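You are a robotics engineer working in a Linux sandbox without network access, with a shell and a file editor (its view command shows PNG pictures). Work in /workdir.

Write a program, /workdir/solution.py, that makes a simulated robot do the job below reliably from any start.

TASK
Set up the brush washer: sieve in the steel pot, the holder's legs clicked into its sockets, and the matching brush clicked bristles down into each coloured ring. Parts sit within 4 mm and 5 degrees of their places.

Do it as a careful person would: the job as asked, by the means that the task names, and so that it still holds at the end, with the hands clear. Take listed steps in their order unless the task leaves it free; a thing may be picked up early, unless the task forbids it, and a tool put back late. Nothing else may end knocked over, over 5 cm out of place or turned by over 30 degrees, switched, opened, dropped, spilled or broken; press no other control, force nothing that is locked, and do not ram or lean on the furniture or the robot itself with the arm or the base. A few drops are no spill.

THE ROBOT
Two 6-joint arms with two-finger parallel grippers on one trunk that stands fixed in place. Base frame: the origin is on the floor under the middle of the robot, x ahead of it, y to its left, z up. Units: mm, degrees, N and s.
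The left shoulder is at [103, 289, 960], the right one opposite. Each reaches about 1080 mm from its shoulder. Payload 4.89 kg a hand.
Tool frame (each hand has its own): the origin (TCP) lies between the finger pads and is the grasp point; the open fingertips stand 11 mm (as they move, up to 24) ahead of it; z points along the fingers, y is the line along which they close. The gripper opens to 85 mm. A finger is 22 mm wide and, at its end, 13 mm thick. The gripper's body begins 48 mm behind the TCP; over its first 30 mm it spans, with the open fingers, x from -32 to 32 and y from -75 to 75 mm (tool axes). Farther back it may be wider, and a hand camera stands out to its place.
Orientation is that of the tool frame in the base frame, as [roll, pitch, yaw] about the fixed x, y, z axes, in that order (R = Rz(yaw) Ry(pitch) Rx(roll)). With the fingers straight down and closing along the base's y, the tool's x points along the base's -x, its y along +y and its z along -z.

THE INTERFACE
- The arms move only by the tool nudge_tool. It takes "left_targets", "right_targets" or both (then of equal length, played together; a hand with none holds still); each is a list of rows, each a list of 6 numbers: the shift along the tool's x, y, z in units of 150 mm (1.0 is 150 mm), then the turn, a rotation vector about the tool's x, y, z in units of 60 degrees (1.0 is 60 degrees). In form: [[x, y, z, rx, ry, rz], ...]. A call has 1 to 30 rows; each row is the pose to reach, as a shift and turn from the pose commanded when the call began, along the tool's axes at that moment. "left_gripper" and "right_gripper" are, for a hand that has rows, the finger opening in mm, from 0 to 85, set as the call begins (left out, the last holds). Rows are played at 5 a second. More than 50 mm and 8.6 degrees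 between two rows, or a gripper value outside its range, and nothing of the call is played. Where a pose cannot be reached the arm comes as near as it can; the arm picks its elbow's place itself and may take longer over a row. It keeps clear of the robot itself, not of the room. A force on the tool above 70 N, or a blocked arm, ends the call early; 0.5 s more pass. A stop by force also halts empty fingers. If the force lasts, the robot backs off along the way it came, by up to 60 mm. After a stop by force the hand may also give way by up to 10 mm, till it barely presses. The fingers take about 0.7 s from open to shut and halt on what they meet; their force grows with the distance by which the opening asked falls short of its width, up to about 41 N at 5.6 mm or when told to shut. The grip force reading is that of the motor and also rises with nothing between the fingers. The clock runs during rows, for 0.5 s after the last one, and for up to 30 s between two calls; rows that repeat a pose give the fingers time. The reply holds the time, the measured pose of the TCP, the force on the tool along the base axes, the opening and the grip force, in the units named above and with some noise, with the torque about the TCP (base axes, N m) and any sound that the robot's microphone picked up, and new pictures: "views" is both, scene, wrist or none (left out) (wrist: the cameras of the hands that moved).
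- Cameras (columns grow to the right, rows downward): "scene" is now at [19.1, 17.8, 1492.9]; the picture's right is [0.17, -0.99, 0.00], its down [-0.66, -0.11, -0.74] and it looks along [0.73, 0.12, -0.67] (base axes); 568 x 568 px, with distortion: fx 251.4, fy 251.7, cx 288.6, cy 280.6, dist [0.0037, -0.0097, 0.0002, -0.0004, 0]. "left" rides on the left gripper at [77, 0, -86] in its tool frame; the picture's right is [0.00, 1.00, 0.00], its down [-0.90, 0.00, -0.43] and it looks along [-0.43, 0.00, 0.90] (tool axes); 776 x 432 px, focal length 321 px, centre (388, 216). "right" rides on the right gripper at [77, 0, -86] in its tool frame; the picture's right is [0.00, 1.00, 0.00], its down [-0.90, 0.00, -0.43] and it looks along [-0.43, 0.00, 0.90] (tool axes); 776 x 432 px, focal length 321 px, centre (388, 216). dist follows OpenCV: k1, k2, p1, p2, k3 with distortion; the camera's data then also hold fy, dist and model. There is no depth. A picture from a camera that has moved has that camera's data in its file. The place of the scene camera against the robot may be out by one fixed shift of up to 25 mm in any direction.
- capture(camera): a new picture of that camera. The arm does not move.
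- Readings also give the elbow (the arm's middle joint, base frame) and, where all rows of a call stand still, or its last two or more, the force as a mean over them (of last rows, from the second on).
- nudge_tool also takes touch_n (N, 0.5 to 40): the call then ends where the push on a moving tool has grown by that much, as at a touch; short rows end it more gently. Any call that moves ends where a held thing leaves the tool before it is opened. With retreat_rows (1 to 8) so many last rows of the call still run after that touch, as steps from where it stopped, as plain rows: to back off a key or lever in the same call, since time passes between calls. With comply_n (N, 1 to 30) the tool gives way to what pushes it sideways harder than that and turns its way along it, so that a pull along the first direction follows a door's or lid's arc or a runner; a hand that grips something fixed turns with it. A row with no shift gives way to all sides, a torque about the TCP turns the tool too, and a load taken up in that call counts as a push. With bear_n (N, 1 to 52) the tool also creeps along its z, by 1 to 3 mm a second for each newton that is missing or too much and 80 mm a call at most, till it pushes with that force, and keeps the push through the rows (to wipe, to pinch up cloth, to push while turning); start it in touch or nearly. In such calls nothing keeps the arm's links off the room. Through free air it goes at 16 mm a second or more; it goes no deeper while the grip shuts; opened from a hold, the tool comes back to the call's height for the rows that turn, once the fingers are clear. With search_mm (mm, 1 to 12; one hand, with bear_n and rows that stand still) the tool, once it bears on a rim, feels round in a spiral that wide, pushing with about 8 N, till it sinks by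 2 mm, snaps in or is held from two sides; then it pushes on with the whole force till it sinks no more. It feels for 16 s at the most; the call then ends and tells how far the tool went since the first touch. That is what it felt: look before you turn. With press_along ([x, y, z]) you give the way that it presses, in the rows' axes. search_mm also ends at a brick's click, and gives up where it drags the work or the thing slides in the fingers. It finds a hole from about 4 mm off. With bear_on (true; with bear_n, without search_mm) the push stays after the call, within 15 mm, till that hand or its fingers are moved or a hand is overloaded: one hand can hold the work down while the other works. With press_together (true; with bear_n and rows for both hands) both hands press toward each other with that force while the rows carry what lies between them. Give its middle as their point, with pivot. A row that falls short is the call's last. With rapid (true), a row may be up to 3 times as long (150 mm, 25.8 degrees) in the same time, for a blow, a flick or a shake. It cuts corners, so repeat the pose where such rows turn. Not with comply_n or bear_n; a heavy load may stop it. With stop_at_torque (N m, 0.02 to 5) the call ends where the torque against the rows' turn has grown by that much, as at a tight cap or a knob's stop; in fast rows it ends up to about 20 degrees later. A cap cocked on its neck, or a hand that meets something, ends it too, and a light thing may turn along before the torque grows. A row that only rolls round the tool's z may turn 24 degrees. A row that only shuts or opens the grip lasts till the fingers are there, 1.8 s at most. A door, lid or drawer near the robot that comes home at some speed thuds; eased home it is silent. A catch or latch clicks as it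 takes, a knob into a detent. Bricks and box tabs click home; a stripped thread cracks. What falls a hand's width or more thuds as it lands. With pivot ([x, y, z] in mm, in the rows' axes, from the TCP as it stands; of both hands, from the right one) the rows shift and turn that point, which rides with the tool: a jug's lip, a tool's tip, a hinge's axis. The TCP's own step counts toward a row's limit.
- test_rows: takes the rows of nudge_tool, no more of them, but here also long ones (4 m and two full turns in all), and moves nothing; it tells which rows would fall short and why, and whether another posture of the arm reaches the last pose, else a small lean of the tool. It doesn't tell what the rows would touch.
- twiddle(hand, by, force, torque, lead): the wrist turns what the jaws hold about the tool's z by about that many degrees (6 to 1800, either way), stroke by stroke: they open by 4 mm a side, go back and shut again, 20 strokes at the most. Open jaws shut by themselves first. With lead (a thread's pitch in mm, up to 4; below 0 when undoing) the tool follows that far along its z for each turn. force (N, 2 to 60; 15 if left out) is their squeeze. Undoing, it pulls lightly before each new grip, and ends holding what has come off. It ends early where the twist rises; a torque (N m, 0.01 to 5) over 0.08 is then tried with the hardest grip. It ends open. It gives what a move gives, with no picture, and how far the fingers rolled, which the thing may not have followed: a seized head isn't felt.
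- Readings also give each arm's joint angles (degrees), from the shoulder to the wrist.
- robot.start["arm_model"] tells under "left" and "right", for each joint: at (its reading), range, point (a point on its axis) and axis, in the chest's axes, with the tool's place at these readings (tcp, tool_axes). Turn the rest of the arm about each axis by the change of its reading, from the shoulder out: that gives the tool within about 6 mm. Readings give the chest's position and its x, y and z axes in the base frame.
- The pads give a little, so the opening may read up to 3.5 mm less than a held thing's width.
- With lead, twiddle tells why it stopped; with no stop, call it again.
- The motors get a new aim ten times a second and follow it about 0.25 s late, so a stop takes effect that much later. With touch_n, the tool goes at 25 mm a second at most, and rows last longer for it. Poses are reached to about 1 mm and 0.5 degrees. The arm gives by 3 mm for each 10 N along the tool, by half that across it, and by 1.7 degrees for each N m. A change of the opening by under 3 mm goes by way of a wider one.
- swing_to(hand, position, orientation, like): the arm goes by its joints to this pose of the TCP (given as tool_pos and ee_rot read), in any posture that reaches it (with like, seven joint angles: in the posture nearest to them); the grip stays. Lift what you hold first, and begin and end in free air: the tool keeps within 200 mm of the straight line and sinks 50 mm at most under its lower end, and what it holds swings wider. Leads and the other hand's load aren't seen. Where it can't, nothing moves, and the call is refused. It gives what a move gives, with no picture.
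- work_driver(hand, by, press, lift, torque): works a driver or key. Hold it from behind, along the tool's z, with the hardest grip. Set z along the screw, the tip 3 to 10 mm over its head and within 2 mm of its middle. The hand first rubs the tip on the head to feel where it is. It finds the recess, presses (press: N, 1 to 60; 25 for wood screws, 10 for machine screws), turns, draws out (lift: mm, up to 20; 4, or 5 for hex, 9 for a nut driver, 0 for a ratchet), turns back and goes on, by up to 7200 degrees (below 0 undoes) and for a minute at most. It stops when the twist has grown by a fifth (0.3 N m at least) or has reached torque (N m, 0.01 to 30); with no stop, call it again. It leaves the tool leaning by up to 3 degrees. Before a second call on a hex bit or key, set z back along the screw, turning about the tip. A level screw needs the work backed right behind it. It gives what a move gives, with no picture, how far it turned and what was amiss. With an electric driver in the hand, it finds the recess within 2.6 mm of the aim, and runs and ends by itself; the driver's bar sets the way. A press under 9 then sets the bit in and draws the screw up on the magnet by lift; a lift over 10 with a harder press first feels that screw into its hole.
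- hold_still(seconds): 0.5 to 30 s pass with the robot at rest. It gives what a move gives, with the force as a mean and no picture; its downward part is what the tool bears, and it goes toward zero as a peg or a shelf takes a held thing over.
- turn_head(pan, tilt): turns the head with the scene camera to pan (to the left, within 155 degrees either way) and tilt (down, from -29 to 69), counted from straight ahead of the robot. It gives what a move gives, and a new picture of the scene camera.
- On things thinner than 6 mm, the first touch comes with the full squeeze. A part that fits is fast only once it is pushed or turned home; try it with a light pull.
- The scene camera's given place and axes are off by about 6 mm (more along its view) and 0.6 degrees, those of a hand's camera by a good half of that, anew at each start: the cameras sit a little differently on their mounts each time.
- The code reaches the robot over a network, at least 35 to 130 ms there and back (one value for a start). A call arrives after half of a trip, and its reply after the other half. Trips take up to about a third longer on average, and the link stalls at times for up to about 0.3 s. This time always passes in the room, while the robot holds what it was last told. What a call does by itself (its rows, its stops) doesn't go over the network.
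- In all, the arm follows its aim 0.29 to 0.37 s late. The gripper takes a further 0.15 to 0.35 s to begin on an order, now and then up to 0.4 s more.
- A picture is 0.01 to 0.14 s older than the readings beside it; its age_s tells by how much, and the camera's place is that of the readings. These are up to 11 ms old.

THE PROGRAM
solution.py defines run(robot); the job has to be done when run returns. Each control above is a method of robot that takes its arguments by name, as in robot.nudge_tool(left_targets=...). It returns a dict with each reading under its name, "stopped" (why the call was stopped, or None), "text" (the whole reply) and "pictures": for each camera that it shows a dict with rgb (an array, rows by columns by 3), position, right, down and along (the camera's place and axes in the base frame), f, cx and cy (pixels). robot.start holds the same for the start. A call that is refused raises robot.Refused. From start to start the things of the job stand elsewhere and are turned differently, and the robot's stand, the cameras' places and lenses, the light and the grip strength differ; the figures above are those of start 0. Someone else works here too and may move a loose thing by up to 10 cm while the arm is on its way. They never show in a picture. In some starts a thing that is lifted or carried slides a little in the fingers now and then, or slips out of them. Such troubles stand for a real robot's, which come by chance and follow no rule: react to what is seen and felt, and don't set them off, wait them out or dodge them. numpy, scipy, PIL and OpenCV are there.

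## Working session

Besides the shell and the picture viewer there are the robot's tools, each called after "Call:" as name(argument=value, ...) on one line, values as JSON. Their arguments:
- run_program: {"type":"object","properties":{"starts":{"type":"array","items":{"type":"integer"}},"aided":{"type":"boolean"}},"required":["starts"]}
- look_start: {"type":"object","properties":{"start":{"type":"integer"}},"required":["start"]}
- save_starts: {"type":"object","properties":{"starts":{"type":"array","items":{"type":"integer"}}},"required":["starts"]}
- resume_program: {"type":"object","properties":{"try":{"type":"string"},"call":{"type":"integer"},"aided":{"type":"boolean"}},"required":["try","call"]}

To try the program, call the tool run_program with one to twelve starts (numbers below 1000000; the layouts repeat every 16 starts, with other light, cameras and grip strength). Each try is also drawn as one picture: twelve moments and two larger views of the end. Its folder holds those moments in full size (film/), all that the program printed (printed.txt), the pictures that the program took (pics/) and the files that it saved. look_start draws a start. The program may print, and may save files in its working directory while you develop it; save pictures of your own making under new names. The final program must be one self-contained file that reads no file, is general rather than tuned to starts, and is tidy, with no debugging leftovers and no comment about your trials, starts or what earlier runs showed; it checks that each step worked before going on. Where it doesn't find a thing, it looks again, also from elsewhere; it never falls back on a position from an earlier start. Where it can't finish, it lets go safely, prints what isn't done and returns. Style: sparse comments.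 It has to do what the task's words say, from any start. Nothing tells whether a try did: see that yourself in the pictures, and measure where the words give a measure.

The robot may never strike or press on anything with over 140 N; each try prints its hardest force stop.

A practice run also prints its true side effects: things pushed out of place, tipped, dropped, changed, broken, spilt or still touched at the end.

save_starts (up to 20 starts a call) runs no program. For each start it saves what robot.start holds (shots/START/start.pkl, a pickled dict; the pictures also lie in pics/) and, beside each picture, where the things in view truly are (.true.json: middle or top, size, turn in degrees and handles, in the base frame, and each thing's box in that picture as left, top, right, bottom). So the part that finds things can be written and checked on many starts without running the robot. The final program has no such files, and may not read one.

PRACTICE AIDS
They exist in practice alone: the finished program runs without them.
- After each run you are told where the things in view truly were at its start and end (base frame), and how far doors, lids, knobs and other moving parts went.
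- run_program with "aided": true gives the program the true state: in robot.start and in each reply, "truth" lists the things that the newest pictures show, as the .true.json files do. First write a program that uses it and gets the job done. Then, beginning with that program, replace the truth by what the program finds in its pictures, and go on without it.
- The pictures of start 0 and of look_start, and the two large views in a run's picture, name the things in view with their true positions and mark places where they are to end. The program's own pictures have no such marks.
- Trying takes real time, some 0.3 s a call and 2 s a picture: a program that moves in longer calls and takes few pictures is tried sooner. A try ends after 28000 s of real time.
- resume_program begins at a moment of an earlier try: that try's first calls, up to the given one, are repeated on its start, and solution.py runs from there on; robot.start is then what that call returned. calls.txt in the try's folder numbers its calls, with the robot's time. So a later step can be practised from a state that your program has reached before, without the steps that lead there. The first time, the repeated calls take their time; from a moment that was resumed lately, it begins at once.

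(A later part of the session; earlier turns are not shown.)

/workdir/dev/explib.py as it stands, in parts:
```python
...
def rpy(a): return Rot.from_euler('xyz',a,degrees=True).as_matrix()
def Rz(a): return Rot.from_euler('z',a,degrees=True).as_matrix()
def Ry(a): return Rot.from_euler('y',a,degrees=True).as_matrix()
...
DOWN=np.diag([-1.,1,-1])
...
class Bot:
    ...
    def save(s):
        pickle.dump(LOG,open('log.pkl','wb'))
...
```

Call:
run_program(starts=[13], aided=true)

```text
start 13: the program ran to its end; ended at 58 s after 24 calls; force stops 0; side effects: none; picture: runs/003_start13/film.png
truly, at the start (base frame, mm): steel pot middle [771.0, 160.0, 840.0], turned 2.0 degrees; round sieve middle [743.0, 328.0, 845.0], turned -77.0 degrees; brush holder middle [757.0, 535.0, 844.0], turned 5.0 degrees; red bristle brush middle [745.0, -33.0, 818.0], turned 178.0 degrees; yellow bristle brush middle [805.0, -34.0, 818.0], turned 178.0 degrees; green bristle brush middle [685.0, -31.0, 818.0], turned 178.0 degrees; brush rest middle [745.0, -19.0, 809.0], turned -91.0 degrees; art brush middle [910.0, -50.0, 805.0], turned 93.0 degrees
truly, at the end (base frame, mm): steel pot middle [771.0, 160.0, 840.0], turned 2.0 degrees; round sieve middle [743.0, 328.0, 845.0], turned -77.0 degrees; brush holder middle [757.0, 535.0, 844.0], turned 5.0 degrees; red bristle brush middle [745.0, -33.0, 818.0], turned 178.0 degrees; yellow bristle brush middle [805.0, -34.0, 818.0], turned 178.0 degrees; green bristle brush middle [685.0, -31.0, 818.0], turned 178.0 degrees; brush rest middle [745.0, -19.0, 809.0], turned -91.0 degrees; art brush middle [910.0, -50.0, 805.0], turned 93.0 degrees; mixing cup middle [985.0, 40.0, 838.0], turned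 90.0 degrees; glue tub lid middle [990.0, -180.0, 869.0], turned 0.0 degrees; glue tub middle [990.0, -180.0, 835.0], turned 0.0 degrees; paint brush middle [925.0, 230.0, 808.0], turned 92.0 degrees; sanding block middle [1090.0, -50.0, 815.0], turned 170.0 degrees
truly, parts that move: orange clamp lever turns from 2 (shut) to 48 (open) degrees: 1.5 at the start, 1.5 to 1.5 on the way, 1.5 at the end
65.5, -77.3]
sievelow3 left t 30.7 err [0.6 0.7 0.7] 0.22 F [-0.5, 0.4, -0.2] w 85.3 0.1 stop None q [1.4, 20.1, 0.0, 99.0, 132.2, 97.6, 30.5]
sieve1 left t 32.8 err [-1.  -0.8  0.1] 0.33 F [0.4, -0.1, -0.6] w 85.3 0.0 stop None q [-3.6, 22.1, 0.0, 84.1, 106.0, 90.3, -3.7]
pot0 left t 34.7 err [-0.6 -1.1  0.3] 0.24 F [-0.6, 0.0, -0.5] w 85.3 0.0 stop None q [10.2, 35.3, 0.0, 69.9, 105.1, 89.8, 10.1]
pottop left t 36.4 err [-2.2  0.9 -0.4] 2.21 F [-0.7, 0.2, 0.3] w 85.3 0.0 stop None q [8.4, 68.9, 0.0, 5.2, 51.1, 86.5, 7.6]
potlow left t 39.0 err [-1.  -1.   0.7] 0.21 F [0.6, -0.4, -0.1] w 85.3 0.1 stop None q [13.0, 23.9, 0.0, 101.7, 149.9, 95.6, 11.7]
potlow2 left t 41.7 err [-0.8  0.5 -0. ] 0.34 F [0.2, 0.0, 1.2] w 85.3 0.0 stop None q [-2.2, 25.8, 0.0, 95.5, 133.8, 68.2, -59.6]
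potlow3 left t 45.2 err [-0.3  1.  -0.1] 0.28 F [-0.6, 0.3, 0.6] w 85.3 0.1 stop None q [16.2, 30.8, 0.0, 82.8, 124.0, 100.6, 45.0]
pot1 left t 47.3 err [ 0.8 -0.3 -1. ] 0.22 F [-0.1, 0.3, 0.2] w 85.3 0.1 stop None q [10.4, 32.1, 0.0, 69.8, 101.7, 90.0, 10.6]
 left t 49.8 err [-2.7  1.9 -1.6] 0.37 F [-0.7, -0.3, 0.0] w 85.3 0.1 stop None q [-15.6, -10.1, 0.0, 105.7, 95.8, 89.6, -15.5]
time_s: 49.8
left_tool_pos: [497.3, 401.9, 1098.4]
left_ee_rot: [-179.7, 0.2, -179.9]
left_contact_force: [-0.7, -0.3, 0.0]
left_ft_torque: [0.0, -0.02, -0.03]
left_grip_width: 85.3
left_finger_force: 0.1
left_joint angles: [-15.6, -10.1, 0.0, 105.7, 95.8, 89.6, -15.5]
left_elbow: [-14.0, 391.8, 1375.5]
right_tool_pos: [499.6, -301.0, 1100.3]
right_ee_rot: [-180.0, 0.0, -180.0]
right_contact_force: [-0.1, -0.7, 0.3]
right_ft_torque: [-0.01, 0.02, -0.01]
right_grip_width: 85.3
right_finger_force: 0.1
right_joint angles: [-2.0, -7.4, 0.0, 103.2, 95.8, 90.0, -2.0]
right_elbow: [6.3, -412.1, 1381.1]
left joints allow a turn about the tool's z of: [160.0, -190.0]
chest position: [0.1, 0.1, 959.9]
chest axes: [[1.0, 0.0001, 0.0], [-0.0001, 1.0, 0.0], [0.0, 0.0, 1.0]]
head pan, tilt: [13.9, 42.2]
brush0 right t 52.7 err [1.5 1.1 0.5] 0.0 F [0.3, -0.2, 0.2] w 85.3 0.0 stop None q [20.3, 40.9, 0.0, 63.7, 104.6, 90.0, 20.2]
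brush1 right t 54.3 err [ 0.1 -0.8 -1.7] 0.2 F [0.2, -0.1, 0.0] w 85.3 0.2 stop None q [17.8, 58.0, 0.0, 37.4, 81.2, 85.6, 17.2]
brush2 right t 55.8 err [-1.3  0.7  0.7] 0.14 F [-0.5, -0.5, -0.2] w 85.3 0.0 stop None q [24.3, 52.0, 0.0, 51.8, 103.6, 90.1, 24.4]
brush3 right t 57.7 err [0.7 0.  0.4] 0.28 F [-1.2, -0.3, 0.1] w 85.3 0.0 stop None q [26.0, 30.4, 0.0, 99.3, 157.1, 102.4, 22.8]
```

```bash
cd /workdir; ls runs/003_start13 runs/003_start13/pics | head -70; head -c 2500 runs/003_start13/printed.txt; cat > dev/mont.py <<'EOF'
import sys,glob,numpy as np
from PIL import Image, ImageDraw
def mont(ims,cols,out='/tmp/m.png',labels=None):
    ims=[Image.fromarray(i) if isinstance(i,np.ndarray) else i for i in ims]
    w=max(i.size[0] for i in ims); h=max(i.size[1] for i in ims)
    M=Image.new('RGB',(w*cols,h*((len(ims)+cols-1)//cols)))
    for k,i in enumerate(ims):
        M.paste(i,((k%cols)*w,(k//cols)*h))
        if labels: ImageDraw.Draw(M).text(((k%cols)*w+3,(k//cols)*h+3),str(labels[k]),fill=(0,255,255))
    M.save(out)
def crop(rgb,cx,cy,w,h,z):
    return Image.fromarray(rgb).crop((int(cx-w/2),int(cy-h/2),int(cx-w/2)+w,int(cy-h/2)+h)).resize((int(w*z),int(h*z)),Image.BICUBIC)
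EOF
cd dev; python3 -c "
import pickle
from mont import *
L=pickle.load(open('../runs/003_start13/log.pkl','rb'))
for nm in ('holder','sieve','pot'):
    mont([crop(r['pictures']['left']['rgb'],388,216,240,220,2.5) for t,r in L if t.startswith(nm)],3,'/tmp/%s.png'%nm)
mont([r['pictures']['right']['rgb'] for t,r in L if t.startswith('brush')],2,'/tmp/brush.png')
"
```

```text
runs/003_start13:
calls.txt
film
film.png
log.pkl
pics
printed.txt
solution.py

runs/003_start13/pics:
000_left.json
000_left.png
000_right.json
000_right.png
000_scene.json
000_scene.png
002_left.json
002_left.png
004_left.json
004_left.png
005_left.json
005_left.png
006_left.json
006_left.png
008_left.json
008_left.png
009_left.json
009_left.png
011_left.json
011_left.png
012_left.json
012_left.png
013_left.json
013_left.png
015_left.json
015_left.png
016_left.json
016_left.png
018_left.json
018_left.png
019_left.json
019_left.png
020_left.json
020_left.png
022_left.json
022_left.png
023_left.json
023_left.png
025_left.json
025_left.png
026_left.json
026_left.png
029_right.json
029_right.png
031_right.json
031_right.png
032_right.json
032_right.png
033_right.json
033_right.png
[{'name': 'steel pot', 'centre': [771.0, 160.0, 840.0], 'size': [116.0, 118.0, 80.0], 'yaw': 2.0, 'tilt': 0, 'foot_top_z': [800.0, 880.0]}, {'name': 'round sieve', 'centre': [743.0, 328.0, 845.0], 'size': [94.0, 94.0, 90.0], 'yaw': -77.0, 'tilt': 0, 'foot_top_z': [800.0, 890.0]}, {'name': 'brush holder', 'centre': [757.0, 535.0, 844.0], 'size': [110.0, 106.0, 89.0], 'yaw': 5.0, 'tilt': 0, 'foot_top_z': [800.0, 889.0]}, {'name': 'red bristle brush', 'centre': [745.0, -33.0, 818.0], 'size': [13.0, 13.0, 223.0], 'yaw': 178.0, 'tilt': 90, 'foot_top_z': [811.0, 825.0]}, {'name': 'yellow bristle brush', 'centre': [805.0, -34.0, 818.0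], 'size': [13.0, 13.0, 223.0], 'yaw': 178.0, 'tilt': 90, 'foot_top_z': [811.0, 825.0]}, {'name': 'green bristle brush', 'centre': [685.0, -31.0, 818.0], 'size': [13.0, 13.0, 223.0], 'yaw': 178.0, 'tilt': 90, 'foot_top_z': [811.0, 825.0]}, {'name': 'brush rest', 'centre': [745.0, -19.0, 809.0], 'size': [102.0, 160.0, 18.0], 'yaw': -91.0, 'tilt': 0, 'foot_top_z': [800.0, 818.0]}, {'name': 'art brush', 'centre': [910.0, -50.0, 805.0], 'size': [225.0, 9.0, 10.0], 'yaw': 93.0, 'tilt': 0, 'foot_top_z': [800.0, 810.0]}]
 right t 2.1 err [-0.7 -1.5  0.4] 0.14 F [0.8, -0.1, -0.6] w 85.3 0.0 stop None q [-2.1, -7.5, 0.0, 103.2, 95.8, 89.9, -2.1]
holder0 left t 5.0 err [-0.7  0.4  2.2] 0.0 F [0.1, -0.5, -0.8] w 85.3 0.0 stop None q [-21.0, 28.0, 0.0, 80.7, 108.7, 90.0, -21.0]
holdertop left t 7.0 err [ 0.4  0.1 -1.9] 0.21 F [-0.3, 0.3, 0.1] w 85.3 0.0 stop None q [-17.1, 55.0, 0.0, 32.4, 62.9, 97.1, -15.6]
holderlow left t 9.5 err [ 0.6 -0.2 -1.5] 0.41 F [0.7, 0.5, -0.4] w 85.3 0.0 stop None q [-26.7, 16.4, 0.0, 111.8, 150.7, 79.4, -24.6]
holderlow2 left t 12.2 err [-0.4 -0.3  2. ] 0.41 F [-0.1, 0.8, -0.1] w 85.3 0.0 stop None q [-35.2, 27.5, 0.0, 87.7, 112.9, 64.7, -95.8]
holderlow3 left t 15.7 err [ 0.9  0.2 -0.3] 0.25 F [-0.2, 0.4, 0.1] w 85.3 0.1 stop None q [-18.3, 20.5, 0.0, 99.2, 134.4, 93.2, 11.4]
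holder1 left t 17.8 err [ 0.  -0.1 -0.3] 0.22 F [-0.1, -0.4, 0.2] w 85.3 0.1 stop None q [-21.4, 24.5, 0.0, 80.8, 105.3, 90.1, -21.3]
sieve0 left t 20.0 err [-2.8  2.2 -0.2] 0.32 F [-0.1, 0.8, 0.4] w 85.3 0.0 stop None q [-3.8, 25.5, 0.0, 84.7, 110.1, 90.1, -4.2]
sievetop left t 21.9 err [ 1.7 -1.1 -1.2] 0.14 F [-0.2, 0.0, -0.4] w 85.3 0.1 stop None q [-2.9, 51.7, 0.0, 38.1, 64.3, 91.2, -2.5]
sievelow left t 24.4 err [-1.5 -0.4  0.8] 0.27 F [0.6, 0.3, 1.3] w 85.3 0.0 stop None q [-4.8, 14.2, 0.0, 115.2, 154.6, 87.8, -4.3]
sievelow2 left t 27.
```

View /tmp/holder.png

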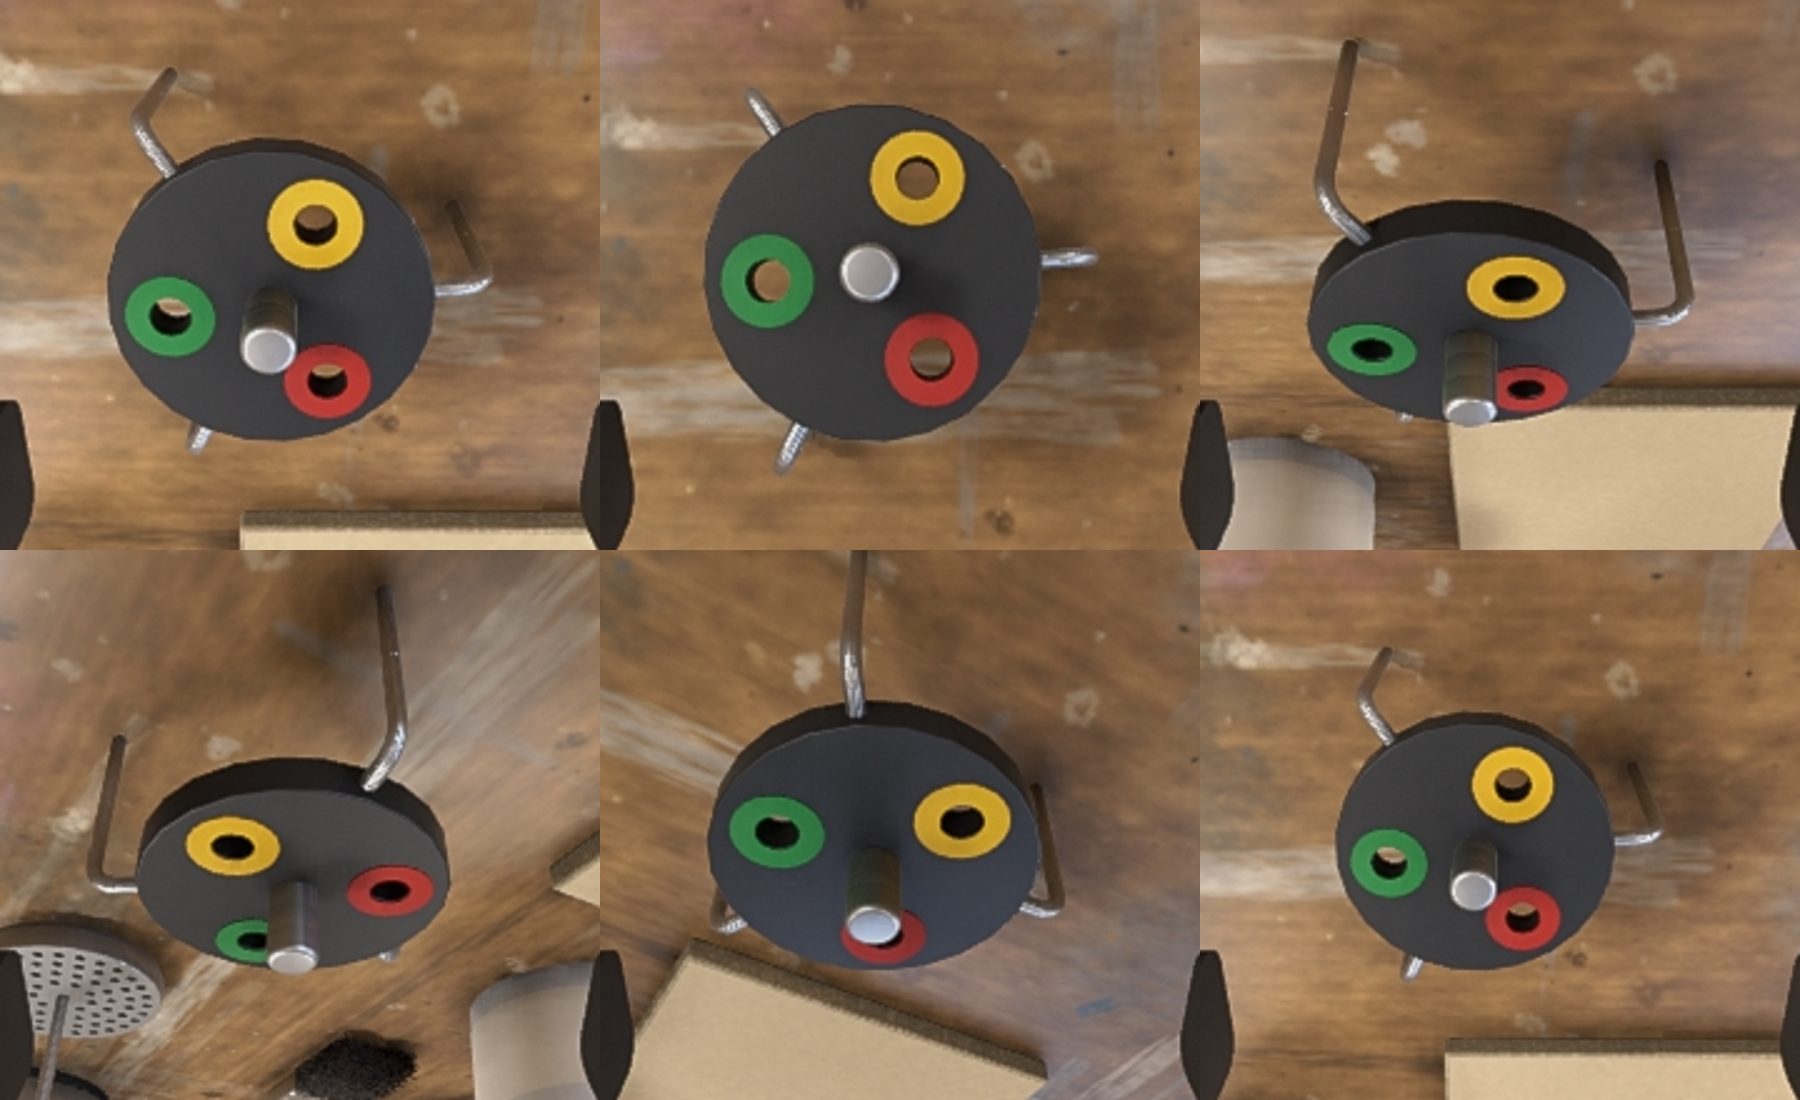

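View /tmp/pot.png

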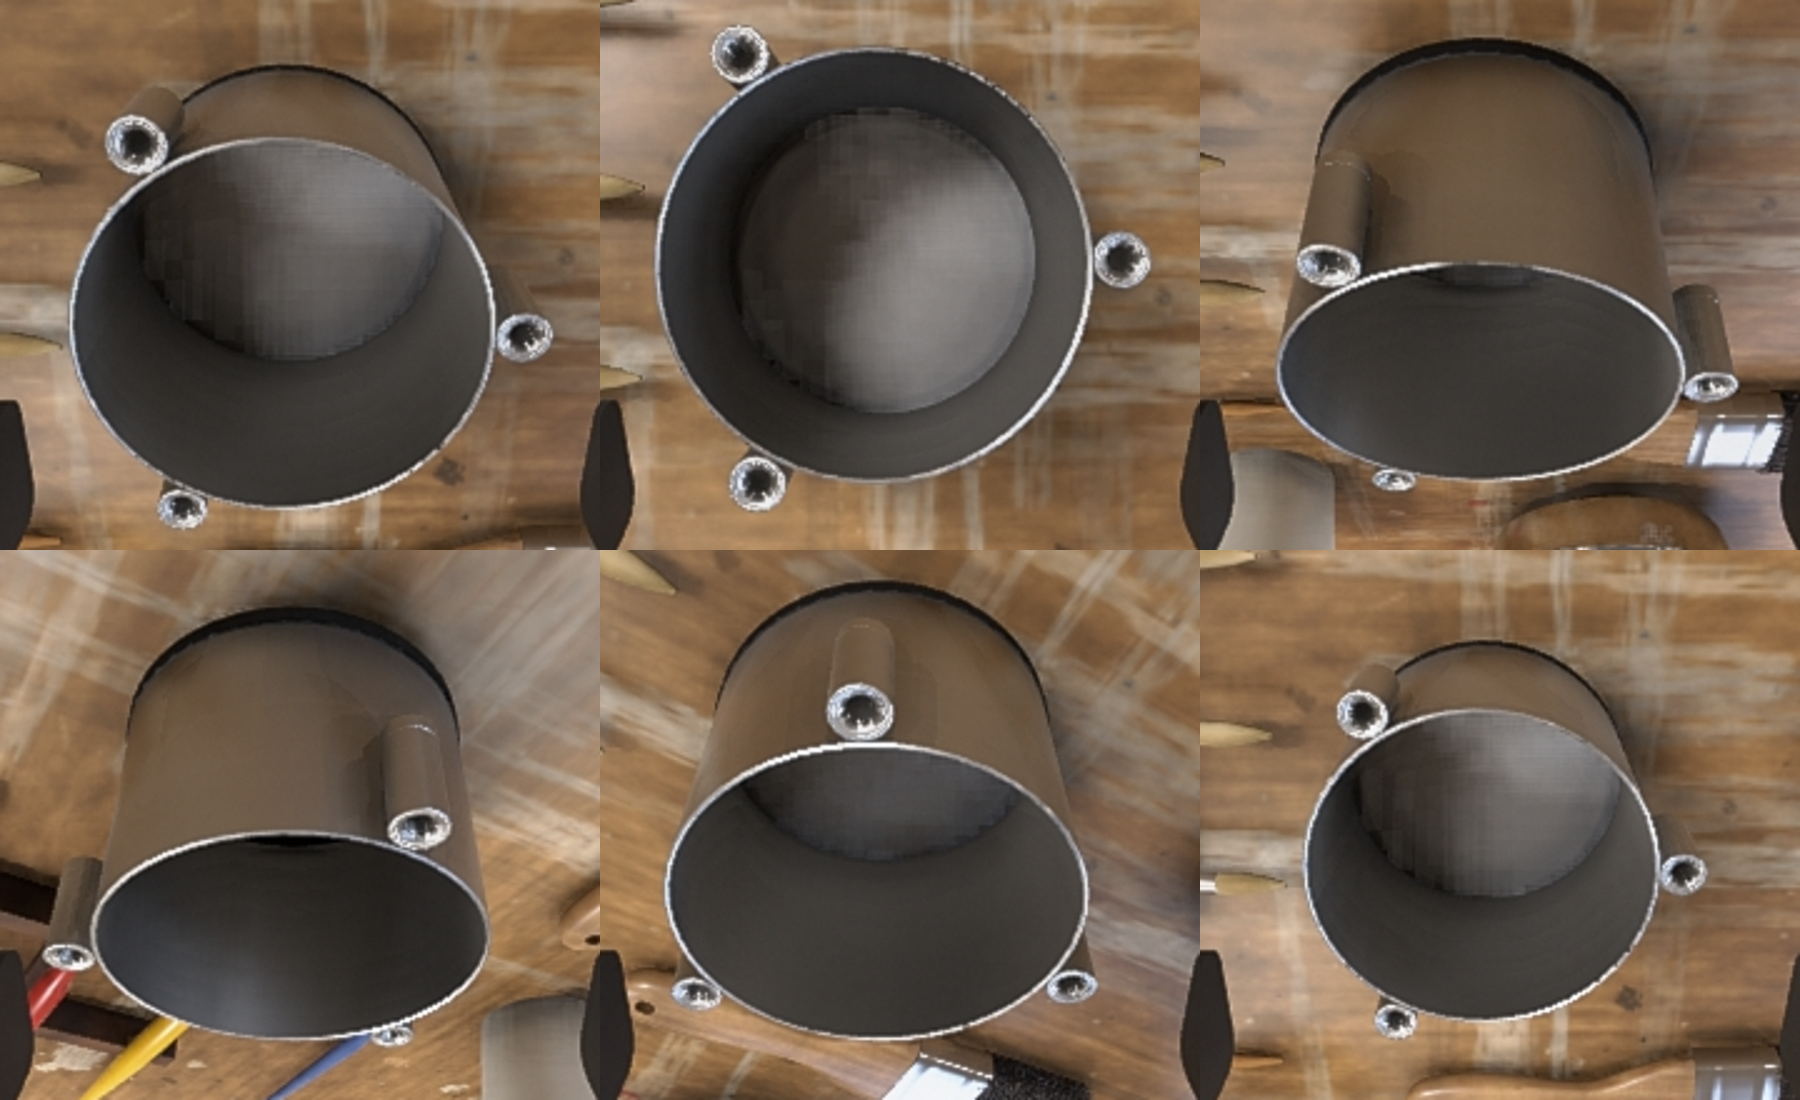

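View /tmp/sieve.png

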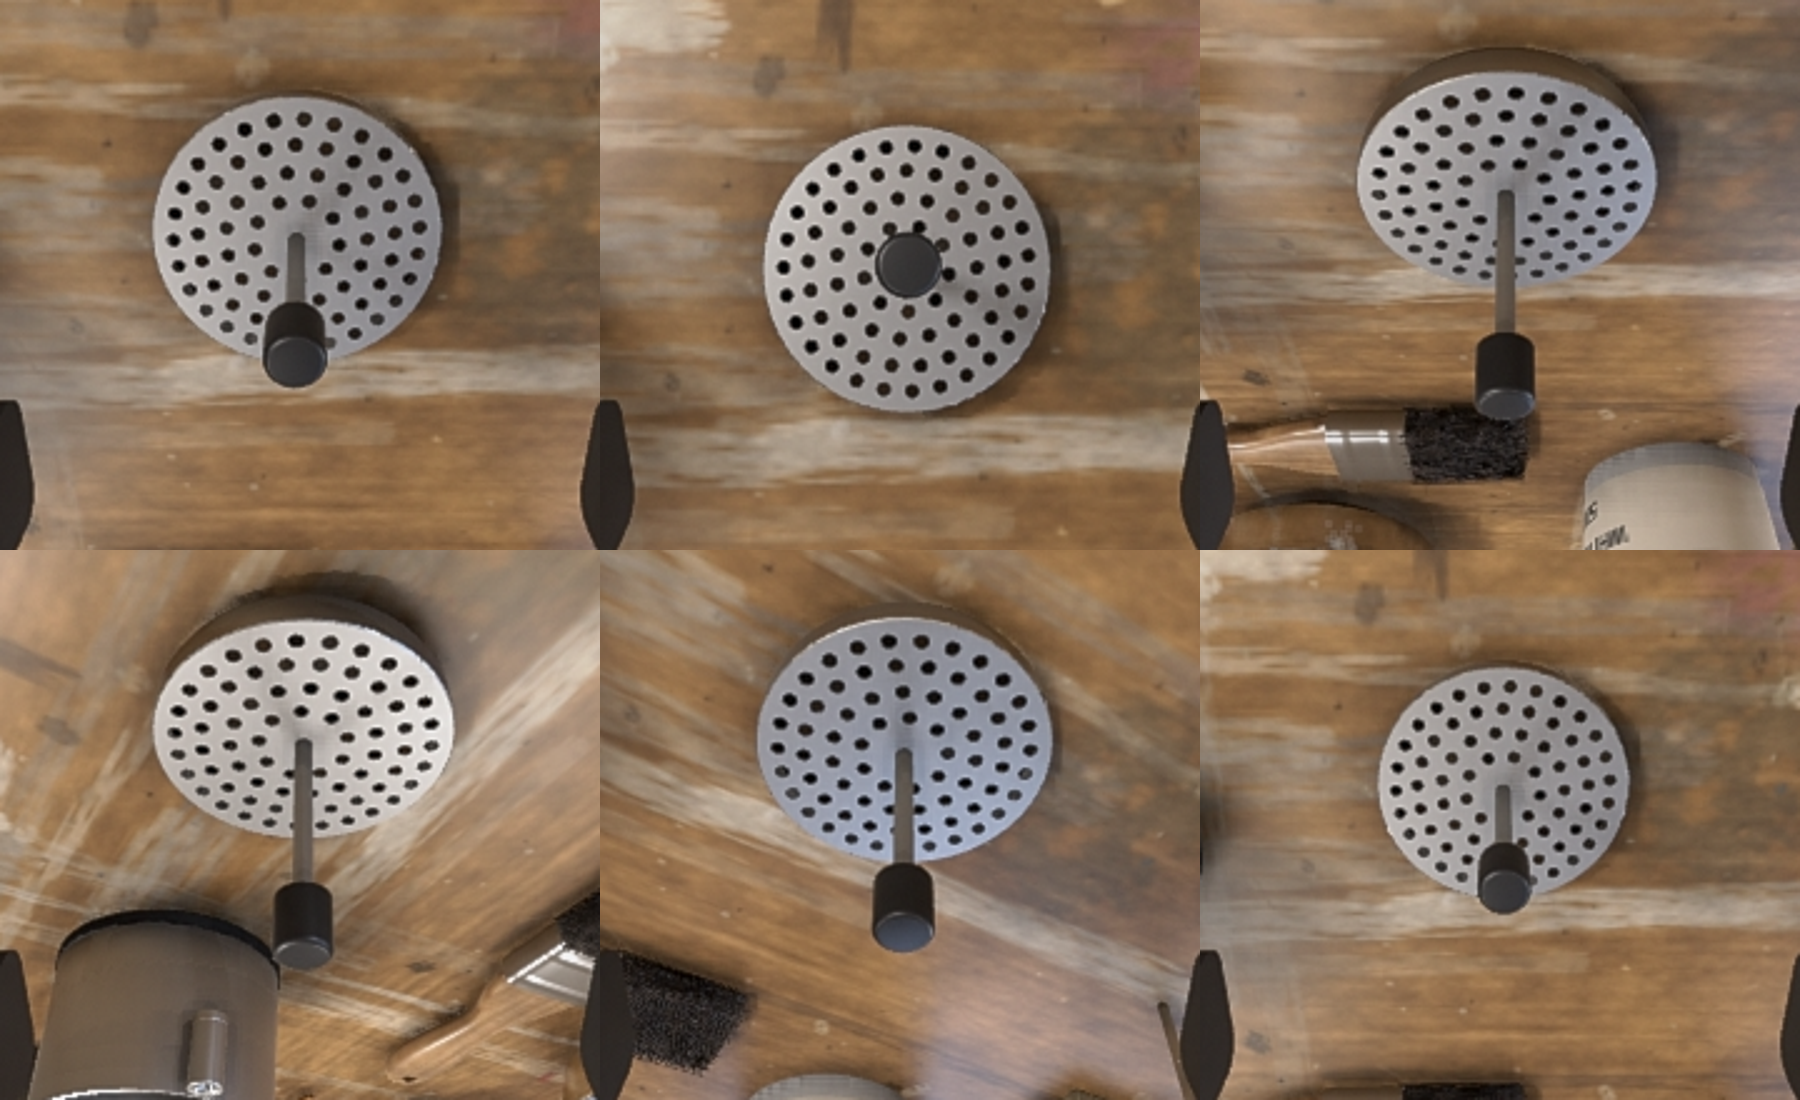

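View /tmp/brush.png

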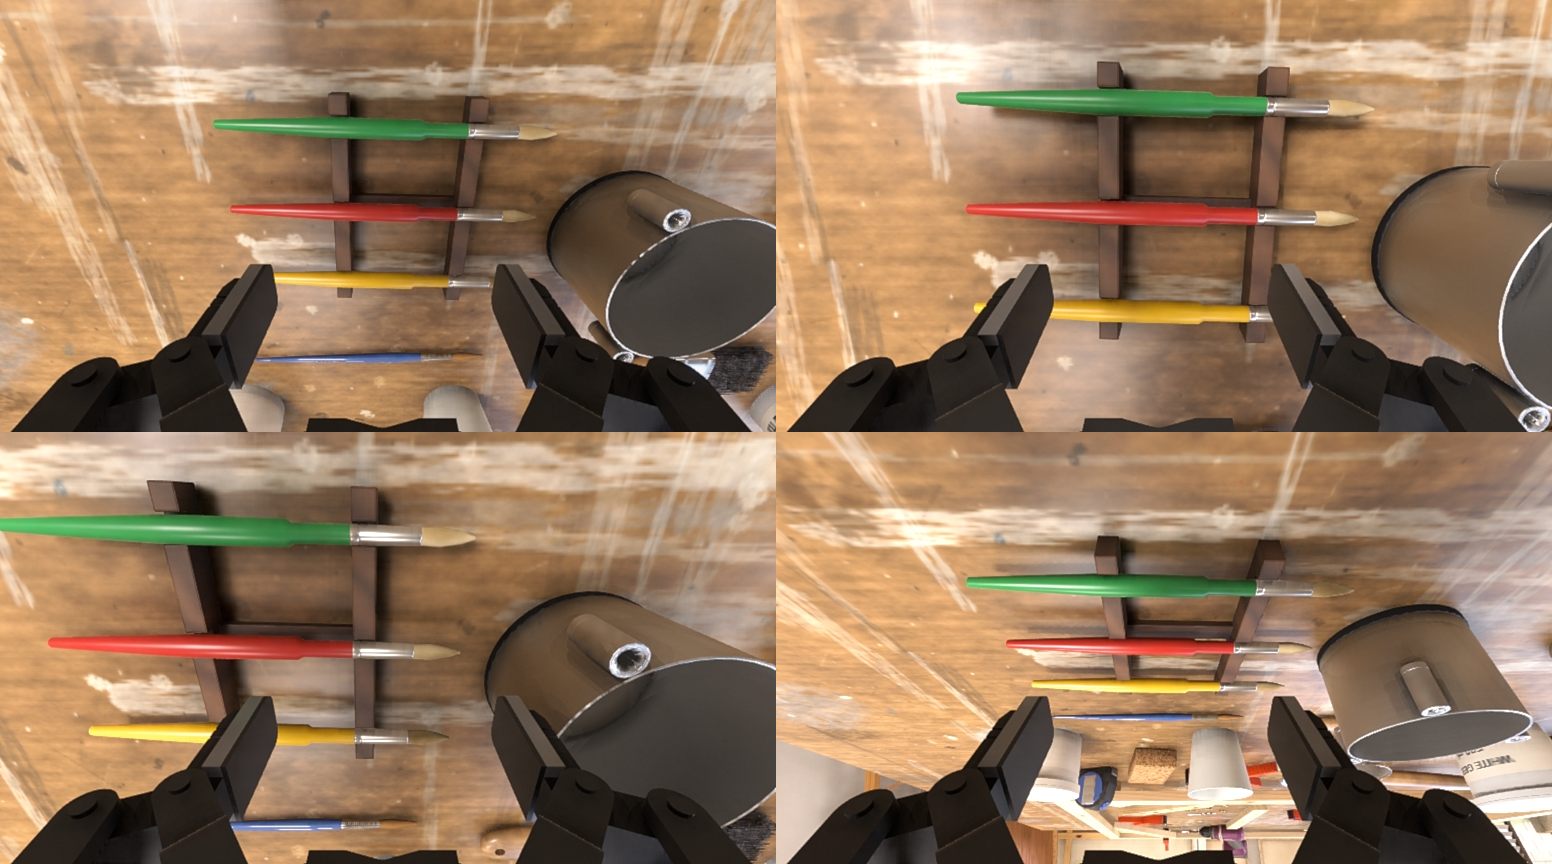

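```bash
cd /workdir/dev; cat > meas.py <<'EOF'
import pickle,cv2,numpy as np
from scipy.optimize import least_squares
from explib import *
from mont import *
L=pickle.load(open('../runs/003_start13/log.pkl','rb'))
D={t:r for t,r in L}
def cam(p,cal=np.zeros(6)):
    R=np.stack([p['right'],p['down'],p['along']],1); u,_,v=np.linalg.svd(R); R=u@v
    return p['position']+R@cal[:3], R@Rot.from_rotvec(cal[3:],degrees=True).as_matrix()
def proj(p,X,cal=np.zeros(6)):
    c,R=cam(p,cal); Y=(np.asarray(X,float)-c)@R
    return Y[...,:2]/Y[...,2:]*p['f']+[p['cx'],p['cy']]
def tri(obs,cal=np.zeros(6),x0=(750,300,850)):
    r=least_squares(lambda X:np.concatenate([proj(p,X,cal)-uv for p,uv in obs]),x0); return np.round(r.x,1),np.round(np.abs(r.fun).max(),2)
def m2px(name,k,x,y):
    tags=[t for t,r in L if t.startswith(name)]
    return D[tags[k]]['pictures']['left'], np.array([(x-600*(k%3)+.5)/2.5-.5+268,(y-550*(k//3)+.5)/2.5-.5+106])
if __name__=='__main__':
    F={'y':('holder',[(0,315,223),(1,917,177),(2,1515,287),(3,232,846),(4,962,821),(5,1512,785)]),
    'g':('holder',[(0,170,316),(1,767,280),(2,1371,349),(4,776,832),(5,1388,863)]),
    'r':('holder',[(0,327,381),(1,931,359),(2,1527,389),(3,390,890),(5,1522,918)]),
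    'knob':('holder',[(0,268,351),(1,869,272),(2,1469,410),(3,293,961),(4,873,925),(5,1473,889)]),
    'footA':('holder',[(0,171,72),(2,1351,44),(3,119,739),(5,1386,651)]),
    'footB':('holder',[(0,452,204),(2,1660,162),(3,382,591),(4,1036,787),(5,1633,765)]),
    'sA':('pot',[(0,137,144),(1,741,54),(2,1329,265),(3,69,956),(4,860,711),(5,1361,714)]),
    'sB':('pot',[(0,524,337),(1,1122,260),(2,1711,387),(3,419,829),(4,1072,986),(5,1683,873)]),
    'sC':('pot',[(0,183,509),(1,757,482),(2,1393,479),(4,696,993),(5,1396,1020)]),
    'sk':('sieve',[(0,296,362),(1,909,265),(2,1505,402),(3,303,952),(4,903,932),(5,1504,892)]),
    'sb':('sieve',[(0,297,238),(2,1506,194),(3,303,743),(4,903,753),(5,1503,789)]),
    }
    O={k:[m2px(n,*o) for o in ob] for k,(n,ob) in F.items()}
    X0=np.array([tri(o)[0] for o in O.values()])
    def f(v):
        return np.concatenate([proj(p,v[6+3*i:9+3*i],v[:6])-uv for i,o in enumerate(O.values()) for p,uv in o]+[v[:3]/3*.4,v[3:6]/.35*.4])
    r=least_squares(f,np.r_[np.zeros(6),X0.ravel()]); cal=r.x[:6]; print(cal,r.fun.std())
    for k,o in O.items(): print(k,tri(o),tri(o,cal))
    for t,r in L:
        for h,p in r['pictures'].items():
            R=rpy(r[h+'_ee_rot']); print(t,np.round(R.T@(p['position']-r[h+'_tool_pos']),2),np.round(R.T@p['along'],4),p['age_s'])
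EOF
python3 meas.py
```

```text
[-0.98222576  1.423632   -2.15647722  0.03965916 -0.05905103  0.04027179] 0.2954549910346423
y (array([732.9, 539.1, 866.7]), np.float64(1.68)) (array([733.4, 537.9, 868.1]), np.float64(0.5))
g (array([759. , 500.6, 866.8]), np.float64(0.76)) (array([760. , 499.2, 868.1]), np.float64(0.59))
r (array([779.4, 543. , 867. ]), np.float64(1.36)) (array([780.3, 541.7, 868.1]), np.float64(0.54))
knob (array([757.3, 527.7, 887.2]), np.float64(1.78)) (array([757.9, 526.4, 888.8]), np.float64(0.7))
footA (array([709. , 494.8, 800.5]), np.float64(1.41)) (array([708.9, 493.4, 801.6]), np.float64(0.51))
footB (array([752.3, 586.3, 800.9]), np.float64(1.27)) (array([752.6, 585.4, 801.9]), np.float64(0.38))
sA (array([720.5, 123.2, 878.9]), np.float64(2.55)) (array([720.8, 121.9, 880.5]), np.float64(0.53))
sB (array([768.3, 213. , 879.5]), np.float64(1.76)) (array([768.9, 212. , 881. ]), np.float64(0.61))
sC (array([821.2, 126.6, 879.3]), np.float64(0.77)) (array([822.5, 125.2, 880.8]), np.float64(0.73))
sk (array([743., 329., 888.]), np.float64(1.54)) (array([743.7, 327.8, 889.6]), np.float64(0.54))
sb (array([743.2, 329. , 812.7]), np.float64(1.24)) (array([743.4, 327.8, 814. ]), np.float64(0.53))
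holder0 [ 76.7   0.2 -86.5] [-4.306e-01  6.000e-04  9.025e-01] 0.05
holdertop [ 7.724e+01 -6.000e-02 -8.642e+01] [-4.305e-01  4.000e-04  9.026e-01] 0.026
holderlow [ 76.65   0.27 -86.77] [-4.306e-01  8.000e-04  9.025e-01] 0.046
holderlow2 [ 76.52  -0.14 -86.93] [-0.4295  0.0019  0.903 ] 0.032
holderlow3 [ 7.664e+01  3.000e-02 -8.659e+01] [-4.312e-01  3.000e-04  9.023e-01] 0.051
holder1 [ 7.68e+01  2.00e-02 -8.69e+01] [-0.4301  0.0012  0.9028] 0.038
sieve0 [ 77.     0.15 -86.8 ] [-4.303e-01  5.000e-04  9.027e-01] 0.034
sievetop [ 77.17   0.16 -86.55] [-4.311e-01  3.000e-04  9.023e-01] 0.03
sievelow [ 7.664e+01 -2.000e-02 -8.679e+01] [-0.431   0.0013  0.9023] 0.04
sievelow2 [ 76.53   0.19 -86.99] [-0.4303  0.001   0.9027] 0.026
sievelow3 [ 76.8  -0.1 -86.8] [-4.314e-01  6.000e-04  9.021e-01] 0.032
sieve1 [ 76.55   0.12 -86.67] [-4.304e-01 -1.000e-04  9.027e-01] 0.051
pot0 [ 7.695e+01  6.000e-02 -8.637e+01] [-0.4305  0.0015  0.9026] 0.028
pottop [ 77.65  -0.27 -86.76] [-4.307e-01  2.000e-04  9.025e-01] 0.054
potlow [ 7.652e+01  2.000e-02 -8.667e+01] [-0.4305  0.001   0.9026] 0.047
potlow2 [ 76.41   0.13 -86.61] [-4.305e-01  8.000e-04  9.026e-01] 0.023
potlow3 [ 76.95   0.28 -86.94] [-4.307e-01  6.000e-04  9.026e-01] 0.032
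pot1 [ 77.1    0.13 -86.93] [-0.4316  0.0017  0.9021] 0.042
brush0 [ 76.9   0.2 -85.1] [-0.4306  0.001   0.9025] 0.047
brush1 [ 76.48  -0.1  -85.5 ] [-4.310e-01  1.000e-04  9.023e-01] 0.033
brush2 [ 7.685e+01  5.000e-02 -8.517e+01] [-4.307e-01  5.000e-04  9.026e-01] 0.043
brush3 [ 77.42   0.29 -85.24] [-0.4305  0.001   0.9025] 0.029
```

```bash
cd /workdir/dev; cat > kin.py <<'EOF'
import numpy as np,pickle
from explib import *
class Kin:
    def __init__(s,start,h):
        m=start['arm_model'][h]; k=[0,1,3,4,5,6]
        s.k=k; s.at=np.array(m['at'])[k]; s.range=np.array(m['range'])[k]; s.pt=np.array(m['point'])[k]+start['chest position']; s.ax=np.array(m['axis'])[k]
        s.tcp=np.array(m['tcp'])+start['chest position']; s.R=np.array(m['tool_axes']).T
    def fk(s,q):
        R=np.eye(3); t=np.zeros(3); P=[];A=[]
        Rs=Rot.from_rotvec(s.ax*(q-s.at)[:,None],degrees=True).as_matrix()
        for pt,ax,Q in zip(s.pt,s.ax,Rs):
            P.append(R@pt+t); A.append(R@ax)
            t=t+R@(pt-Q@pt); R=R@Q
        return R@s.tcp+t,R@s.R,np.array(P),np.array(A)
    def ik(s,p,R,q):
        q=np.array(q,float)
        for i in range(60):
            p0,R0,P,A=s.fk(q)
            e=np.r_[p-p0,200*Rot.from_matrix(R@R0.T).as_rotvec()]
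            if np.linalg.norm(e)<.3: return q
            J=np.vstack([np.cross(A,p0-P).T,200*A.T])
            d=np.degrees(np.linalg.solve(J.T@J+100*np.eye(6),J.T@e)); d*=min(1,20/np.abs(d).max())
            q=np.clip(q+d,s.range[:,0],s.range[:,1])
        return None
if __name__=='__main__':
    import json
    L=pickle.load(open('../runs/003_start13/log.pkl','rb')); st=pickle.load(open('../shots/13/start.pkl','rb'))
    for h in ('left','right'):
        K=Kin(st,h)
        print([np.round(K.fk(np.array(r[h+'_joint angles'])[K.k])[0]-r[h+'_tool_pos'],1).tolist() for t,r in L[::3]])
    for s in range(16):
        st=pickle.load(open(f'../shots/{s}/start.pkl','rb')); T={t['name']:t for t in json.load(open(f'../shots/{s}/pics/000_scene.true.json'))['things']}
        KL,KR=Kin(st,'left'),Kin(st,'right'); P=np.array(T['steel pot']['centre']); Y=T['yellow bristle brush']
        f=lambda q:None if q is None else np.round(q).astype(int).tolist()
        az=np.degrees(np.arctan2(P[1]+420,P[0]-60)); azl=np.degrees(np.arctan2(P[1]-420,P[0]-60))
        a=Y['yaw']-90; d=np.array([np.cos(np.radians(a)),np.sin(np.radians(a)),0])
        print(s,'L0',f(KL.ik(np.r_[P[:2],985],DOWN,KL.at)),'L15',f(KL.ik(np.r_[P[:2],985],Rz(azl)@Ry(-15)@DOWN,KL.at)),
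          'pick',f(KR.ik(np.array(Y['centre'])-55*d+[0,0,11],Rz(a)@Ry(-25)@DOWN,KR.at)),
          'ins',f(KR.ik(np.r_[P[:2],1100]+Rz(az)@[27,0,0],Rz(az)@Ry(-65)@Rz(170)@DOWN,KR.at+[0,0,0,0,0,120])))
EOF
python3 kin.py; python3 -c "
from PIL import Image
Image.open('/workdir/runs/003_start13/film.png').save('/tmp/m.png')"; ls ../runs/003_start13/film
```

```text
[[0.4, 0.5, 0.5], [0.3, 0.5, 0.3], [0.3, -0.4, -0.1], [0.4, -0.1, 0.2], [-0.1, 0.3, -0.8], [0.3, 0.3, 0.4], [0.2, 0.6, 0.1], [-0.4, 0.4, -0.3]]
[[0.4, 0.0, -0.0], [-0.3, 0.1, -0.2], [-0.4, 0.1, -0.2], [-0.3, 0.2, -0.2], [-0.3, 0.2, -0.3], [-0.3, 0.1, -0.2], [-0.2, 0.2, -1.0], [-0.3, 0.2, -0.7]]
0 L0 [6, 63, 17, 79, 90, 6] L15 [6, 48, 50, 113, 88, -9] pick [6, 61, 47, 113, 65, -79] ins None
1 L0 [12, 54, 33, 87, 90, 12] L15 [11, 43, 58, 116, 87, -10] pick [1, 63, 44, 110, 65, -82] ins None
2 L0 [13, 47, 46, 93, 90, 13] L15 [12, 38, 66, 120, 87, -10] pick [2, 59, 51, 114, 65, -82] ins None
3 L0 [14, 38, 62, 100, 90, 14] L15 [13, 31, 79, 124, 87, -11] pick [-1, 42, 84, 130, 65, -81] ins None
4 L0 [14, 44, 52, 96, 90, 14] L15 [13, 36, 71, 121, 87, -10] pick [0, 53, 60, 110, 65, -99] ins None
5 L0 [14, 38, 61, 100, 90, 14] L15 [13, 31, 78, 124, 87, -11] pick [2, 65, 38, 99, 65, -99] ins None
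6 L0 [5, 55, 31, 86, 90, 5] L15 [4, 44, 57, 115, 87, -9] pick [7, 66, 38, 109, 65, -79] ins None
7 L0 [8, 47, 46, 93, 90, 8] L15 [7, 38, 67, 120, 87, -10] pick None ins None
8 L0 [12, 52, 37, 89, 90, 12] L15 [11, 42, 60, 117, 87, -10] pick [1, 63, 42, 104, 65, -93] ins None
9 L0 [5, 41, 58, 98, 90, 5] L15 [4, 33, 75, 123, 87, -10] pick [7, 55, 61, 123, 66, -73] ins None
10 L0 [6, 42, 55, 97, 90, 6] L15 [5, 34, 73, 122, 87, -10] pick [6, 53, 68, 138, 72, -45] ins None
11 L0 [13, 43, 53, 96, 90, 13] L15 [12, 35, 72, 122, 87, -10] pick [3, 66, 34, 91, 67, -112] ins None
12 L0 [11, 27, 79, 106, 90, 11] L15 [10, 21, 93, 129, 87, -12] pick [6, 59, 48, 97, 67, -113] ins None
13 L0 [10, 38, 63, 100, 90, 10] L15 [9, 31, 79, 125, 87, -11] pick [7, 49, 70, 124, 65, -80] ins None
14 L0 [8, 30, 75, 105, 90, 8] L15 [7, 23, 90, 128, 87, -12] pick [8, 50, 69, 119, 65, -89] ins None
15 L0 [8, 34, 69, 103, 90, 8] L15 [7, 27, 85, 126, 87, -11] pick [5, 52, 64, 112, 65, -99] ins None
00_0s.png
01_5s.png
02_12s.png
03_18s.png
04_24s.png
05_31s.png
06_31s.png
07_36s.png
08_42s.png
09_47s.png
10_53s.png
11_58s.png
```

View /workdir/runs/003_start13/film.png

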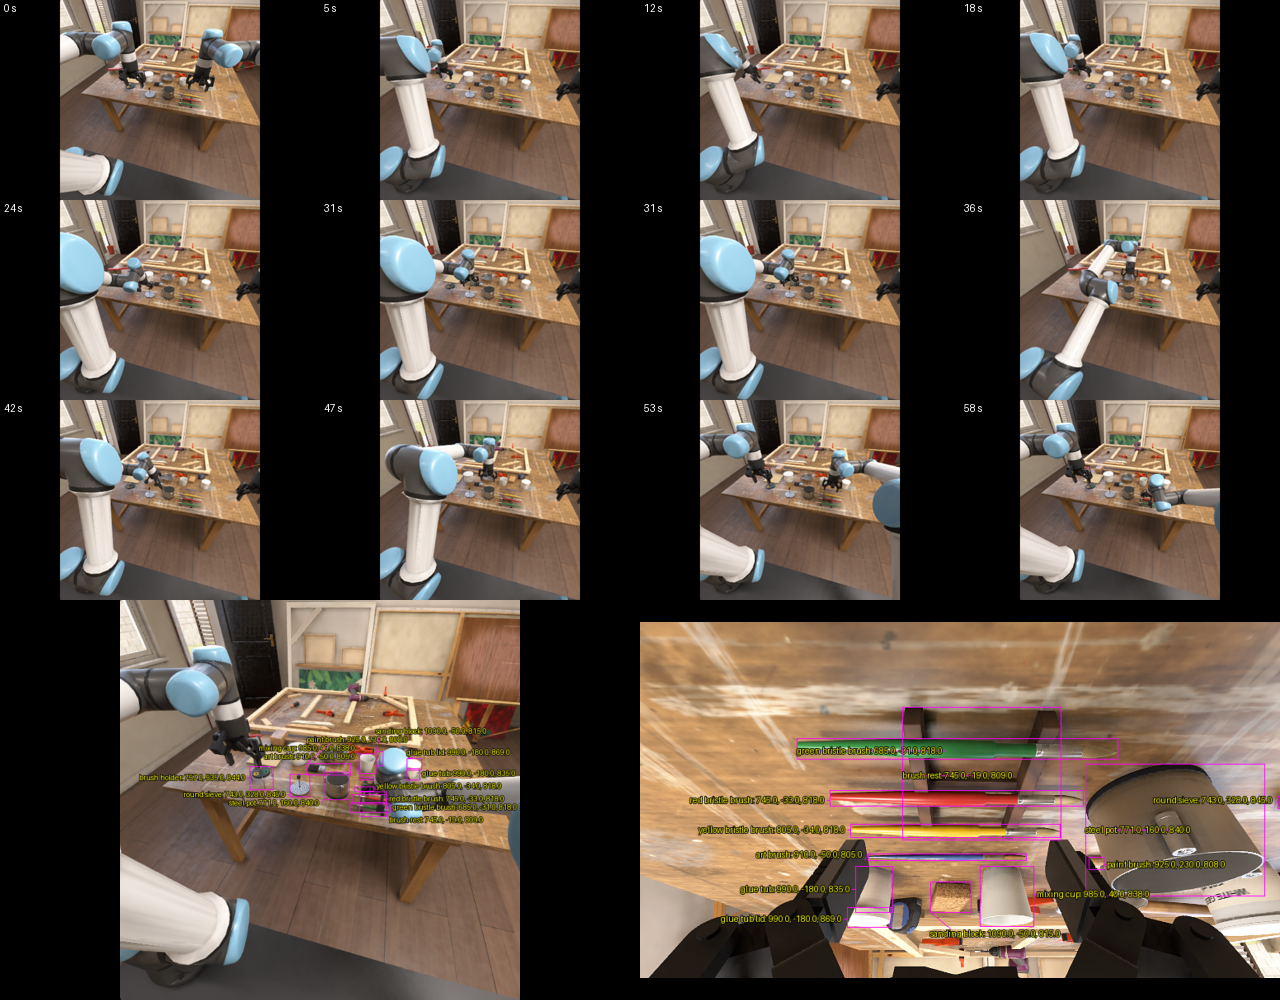

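```bash
cd /workdir/dev; cat > reach.py <<'EOF'
from kin import *
import json
f=lambda q:None if q is None else int(q[2])
for s in range(16):
    st=pickle.load(open(f'../shots/{s}/start.pkl','rb')); T={t['name']:t for t in json.load(open(f'../shots/{s}/pics/000_scene.true.json'))['things']}
    KL,KR=Kin(st,'left'),Kin(st,'right'); P=np.array(T['steel pot']['centre'])-Rz(T['steel pot']['yaw'])@[0,7,0]; Y=T['yellow bristle brush']
    az=np.degrees(np.arctan2(P[1]+420,P[0]-60))
    a=Y['yaw']-90; d=np.array([np.cos(np.radians(a)),np.sin(np.radians(a)),0])
    print(s,'pick',[[f(KR.ik(np.array(Y['centre'])-55*d+[0,0,11+up],Rz(a+180)@Ry(al)@DOWN,KR.at)) for up in (0,80)] for al in (15,25,35)],
      'ins',[[f(KR.ik(np.r_[P[:2],z]+Rz(az)@[27,0,0]-Rz(az)@Ry(al-90)@DOWN@[0,0,12],Rz(az)@Ry(al-90)@DOWN,KR.at)) for z in (995,1100)] for al in (15,25,35)])
EOF
python3 reach.py
```

```text
0 pick [[41, 35], [47, 42], [51, 48]] ins [[33, 29], [33, 25], [27, 9]]
1 pick [[38, 32], [44, 38], [48, 44]] ins [[61, 58], [60, 56], [57, 50]]
2 pick [[46, 41], [51, 47], [55, 51]] ins [[73, 71], [73, 69], [70, 64]]
3 pick [[80, 76], [83, 80], [86, 84]] ins [[81, 79], [81, 77], [78, 73]]
4 pick [[59, 54], [60, 55], [60, 56]] ins [[76, 73], [75, 71], [72, 67]]
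5 pick [[37, 29], [38, 31], [38, 32]] ins [[82, 80], [82, 78], [79, 73]]
6 pick [[31, 22], [38, 32], [43, 39]] ins [[35, 31], [35, 27], [29, 14]]
7 pick [[None, None], [None, None], [None, None]] ins [[57, 54], [56, 52], [53, 46]]
8 pick [[38, 32], [41, 35], [43, 38]] ins [[64, 62], [64, 60], [61, 54]]
9 pick [[55, 51], [61, 57], [65, 62]] ins [[51, 49], [51, 46], [47, 39]]
10 pick [[59, 55], [67, 64], [74, 72]] ins [[52, 49], [51, 46], [47, 40]]
11 pick [[36, 29], [33, 25], [29, 20]] ins [[73, 71], [73, 69], [70, 64]]
12 pick [[50, 44], [47, 42], [44, 39]] ins [[84, 81], [83, 79], [80, 75]]
13 pick [[66, 62], [70, 66], [73, 70]] ins [[73, 71], [73, 69], [70, 64]]
14 pick [[66, 62], [69, 65], [71, 67]] ins [[74, 72], [74, 70], [71, 65]]
15 pick [[63, 58], [63, 59], [64, 60]] ins [[72, 70], [71, 67], [68, 62]]
```

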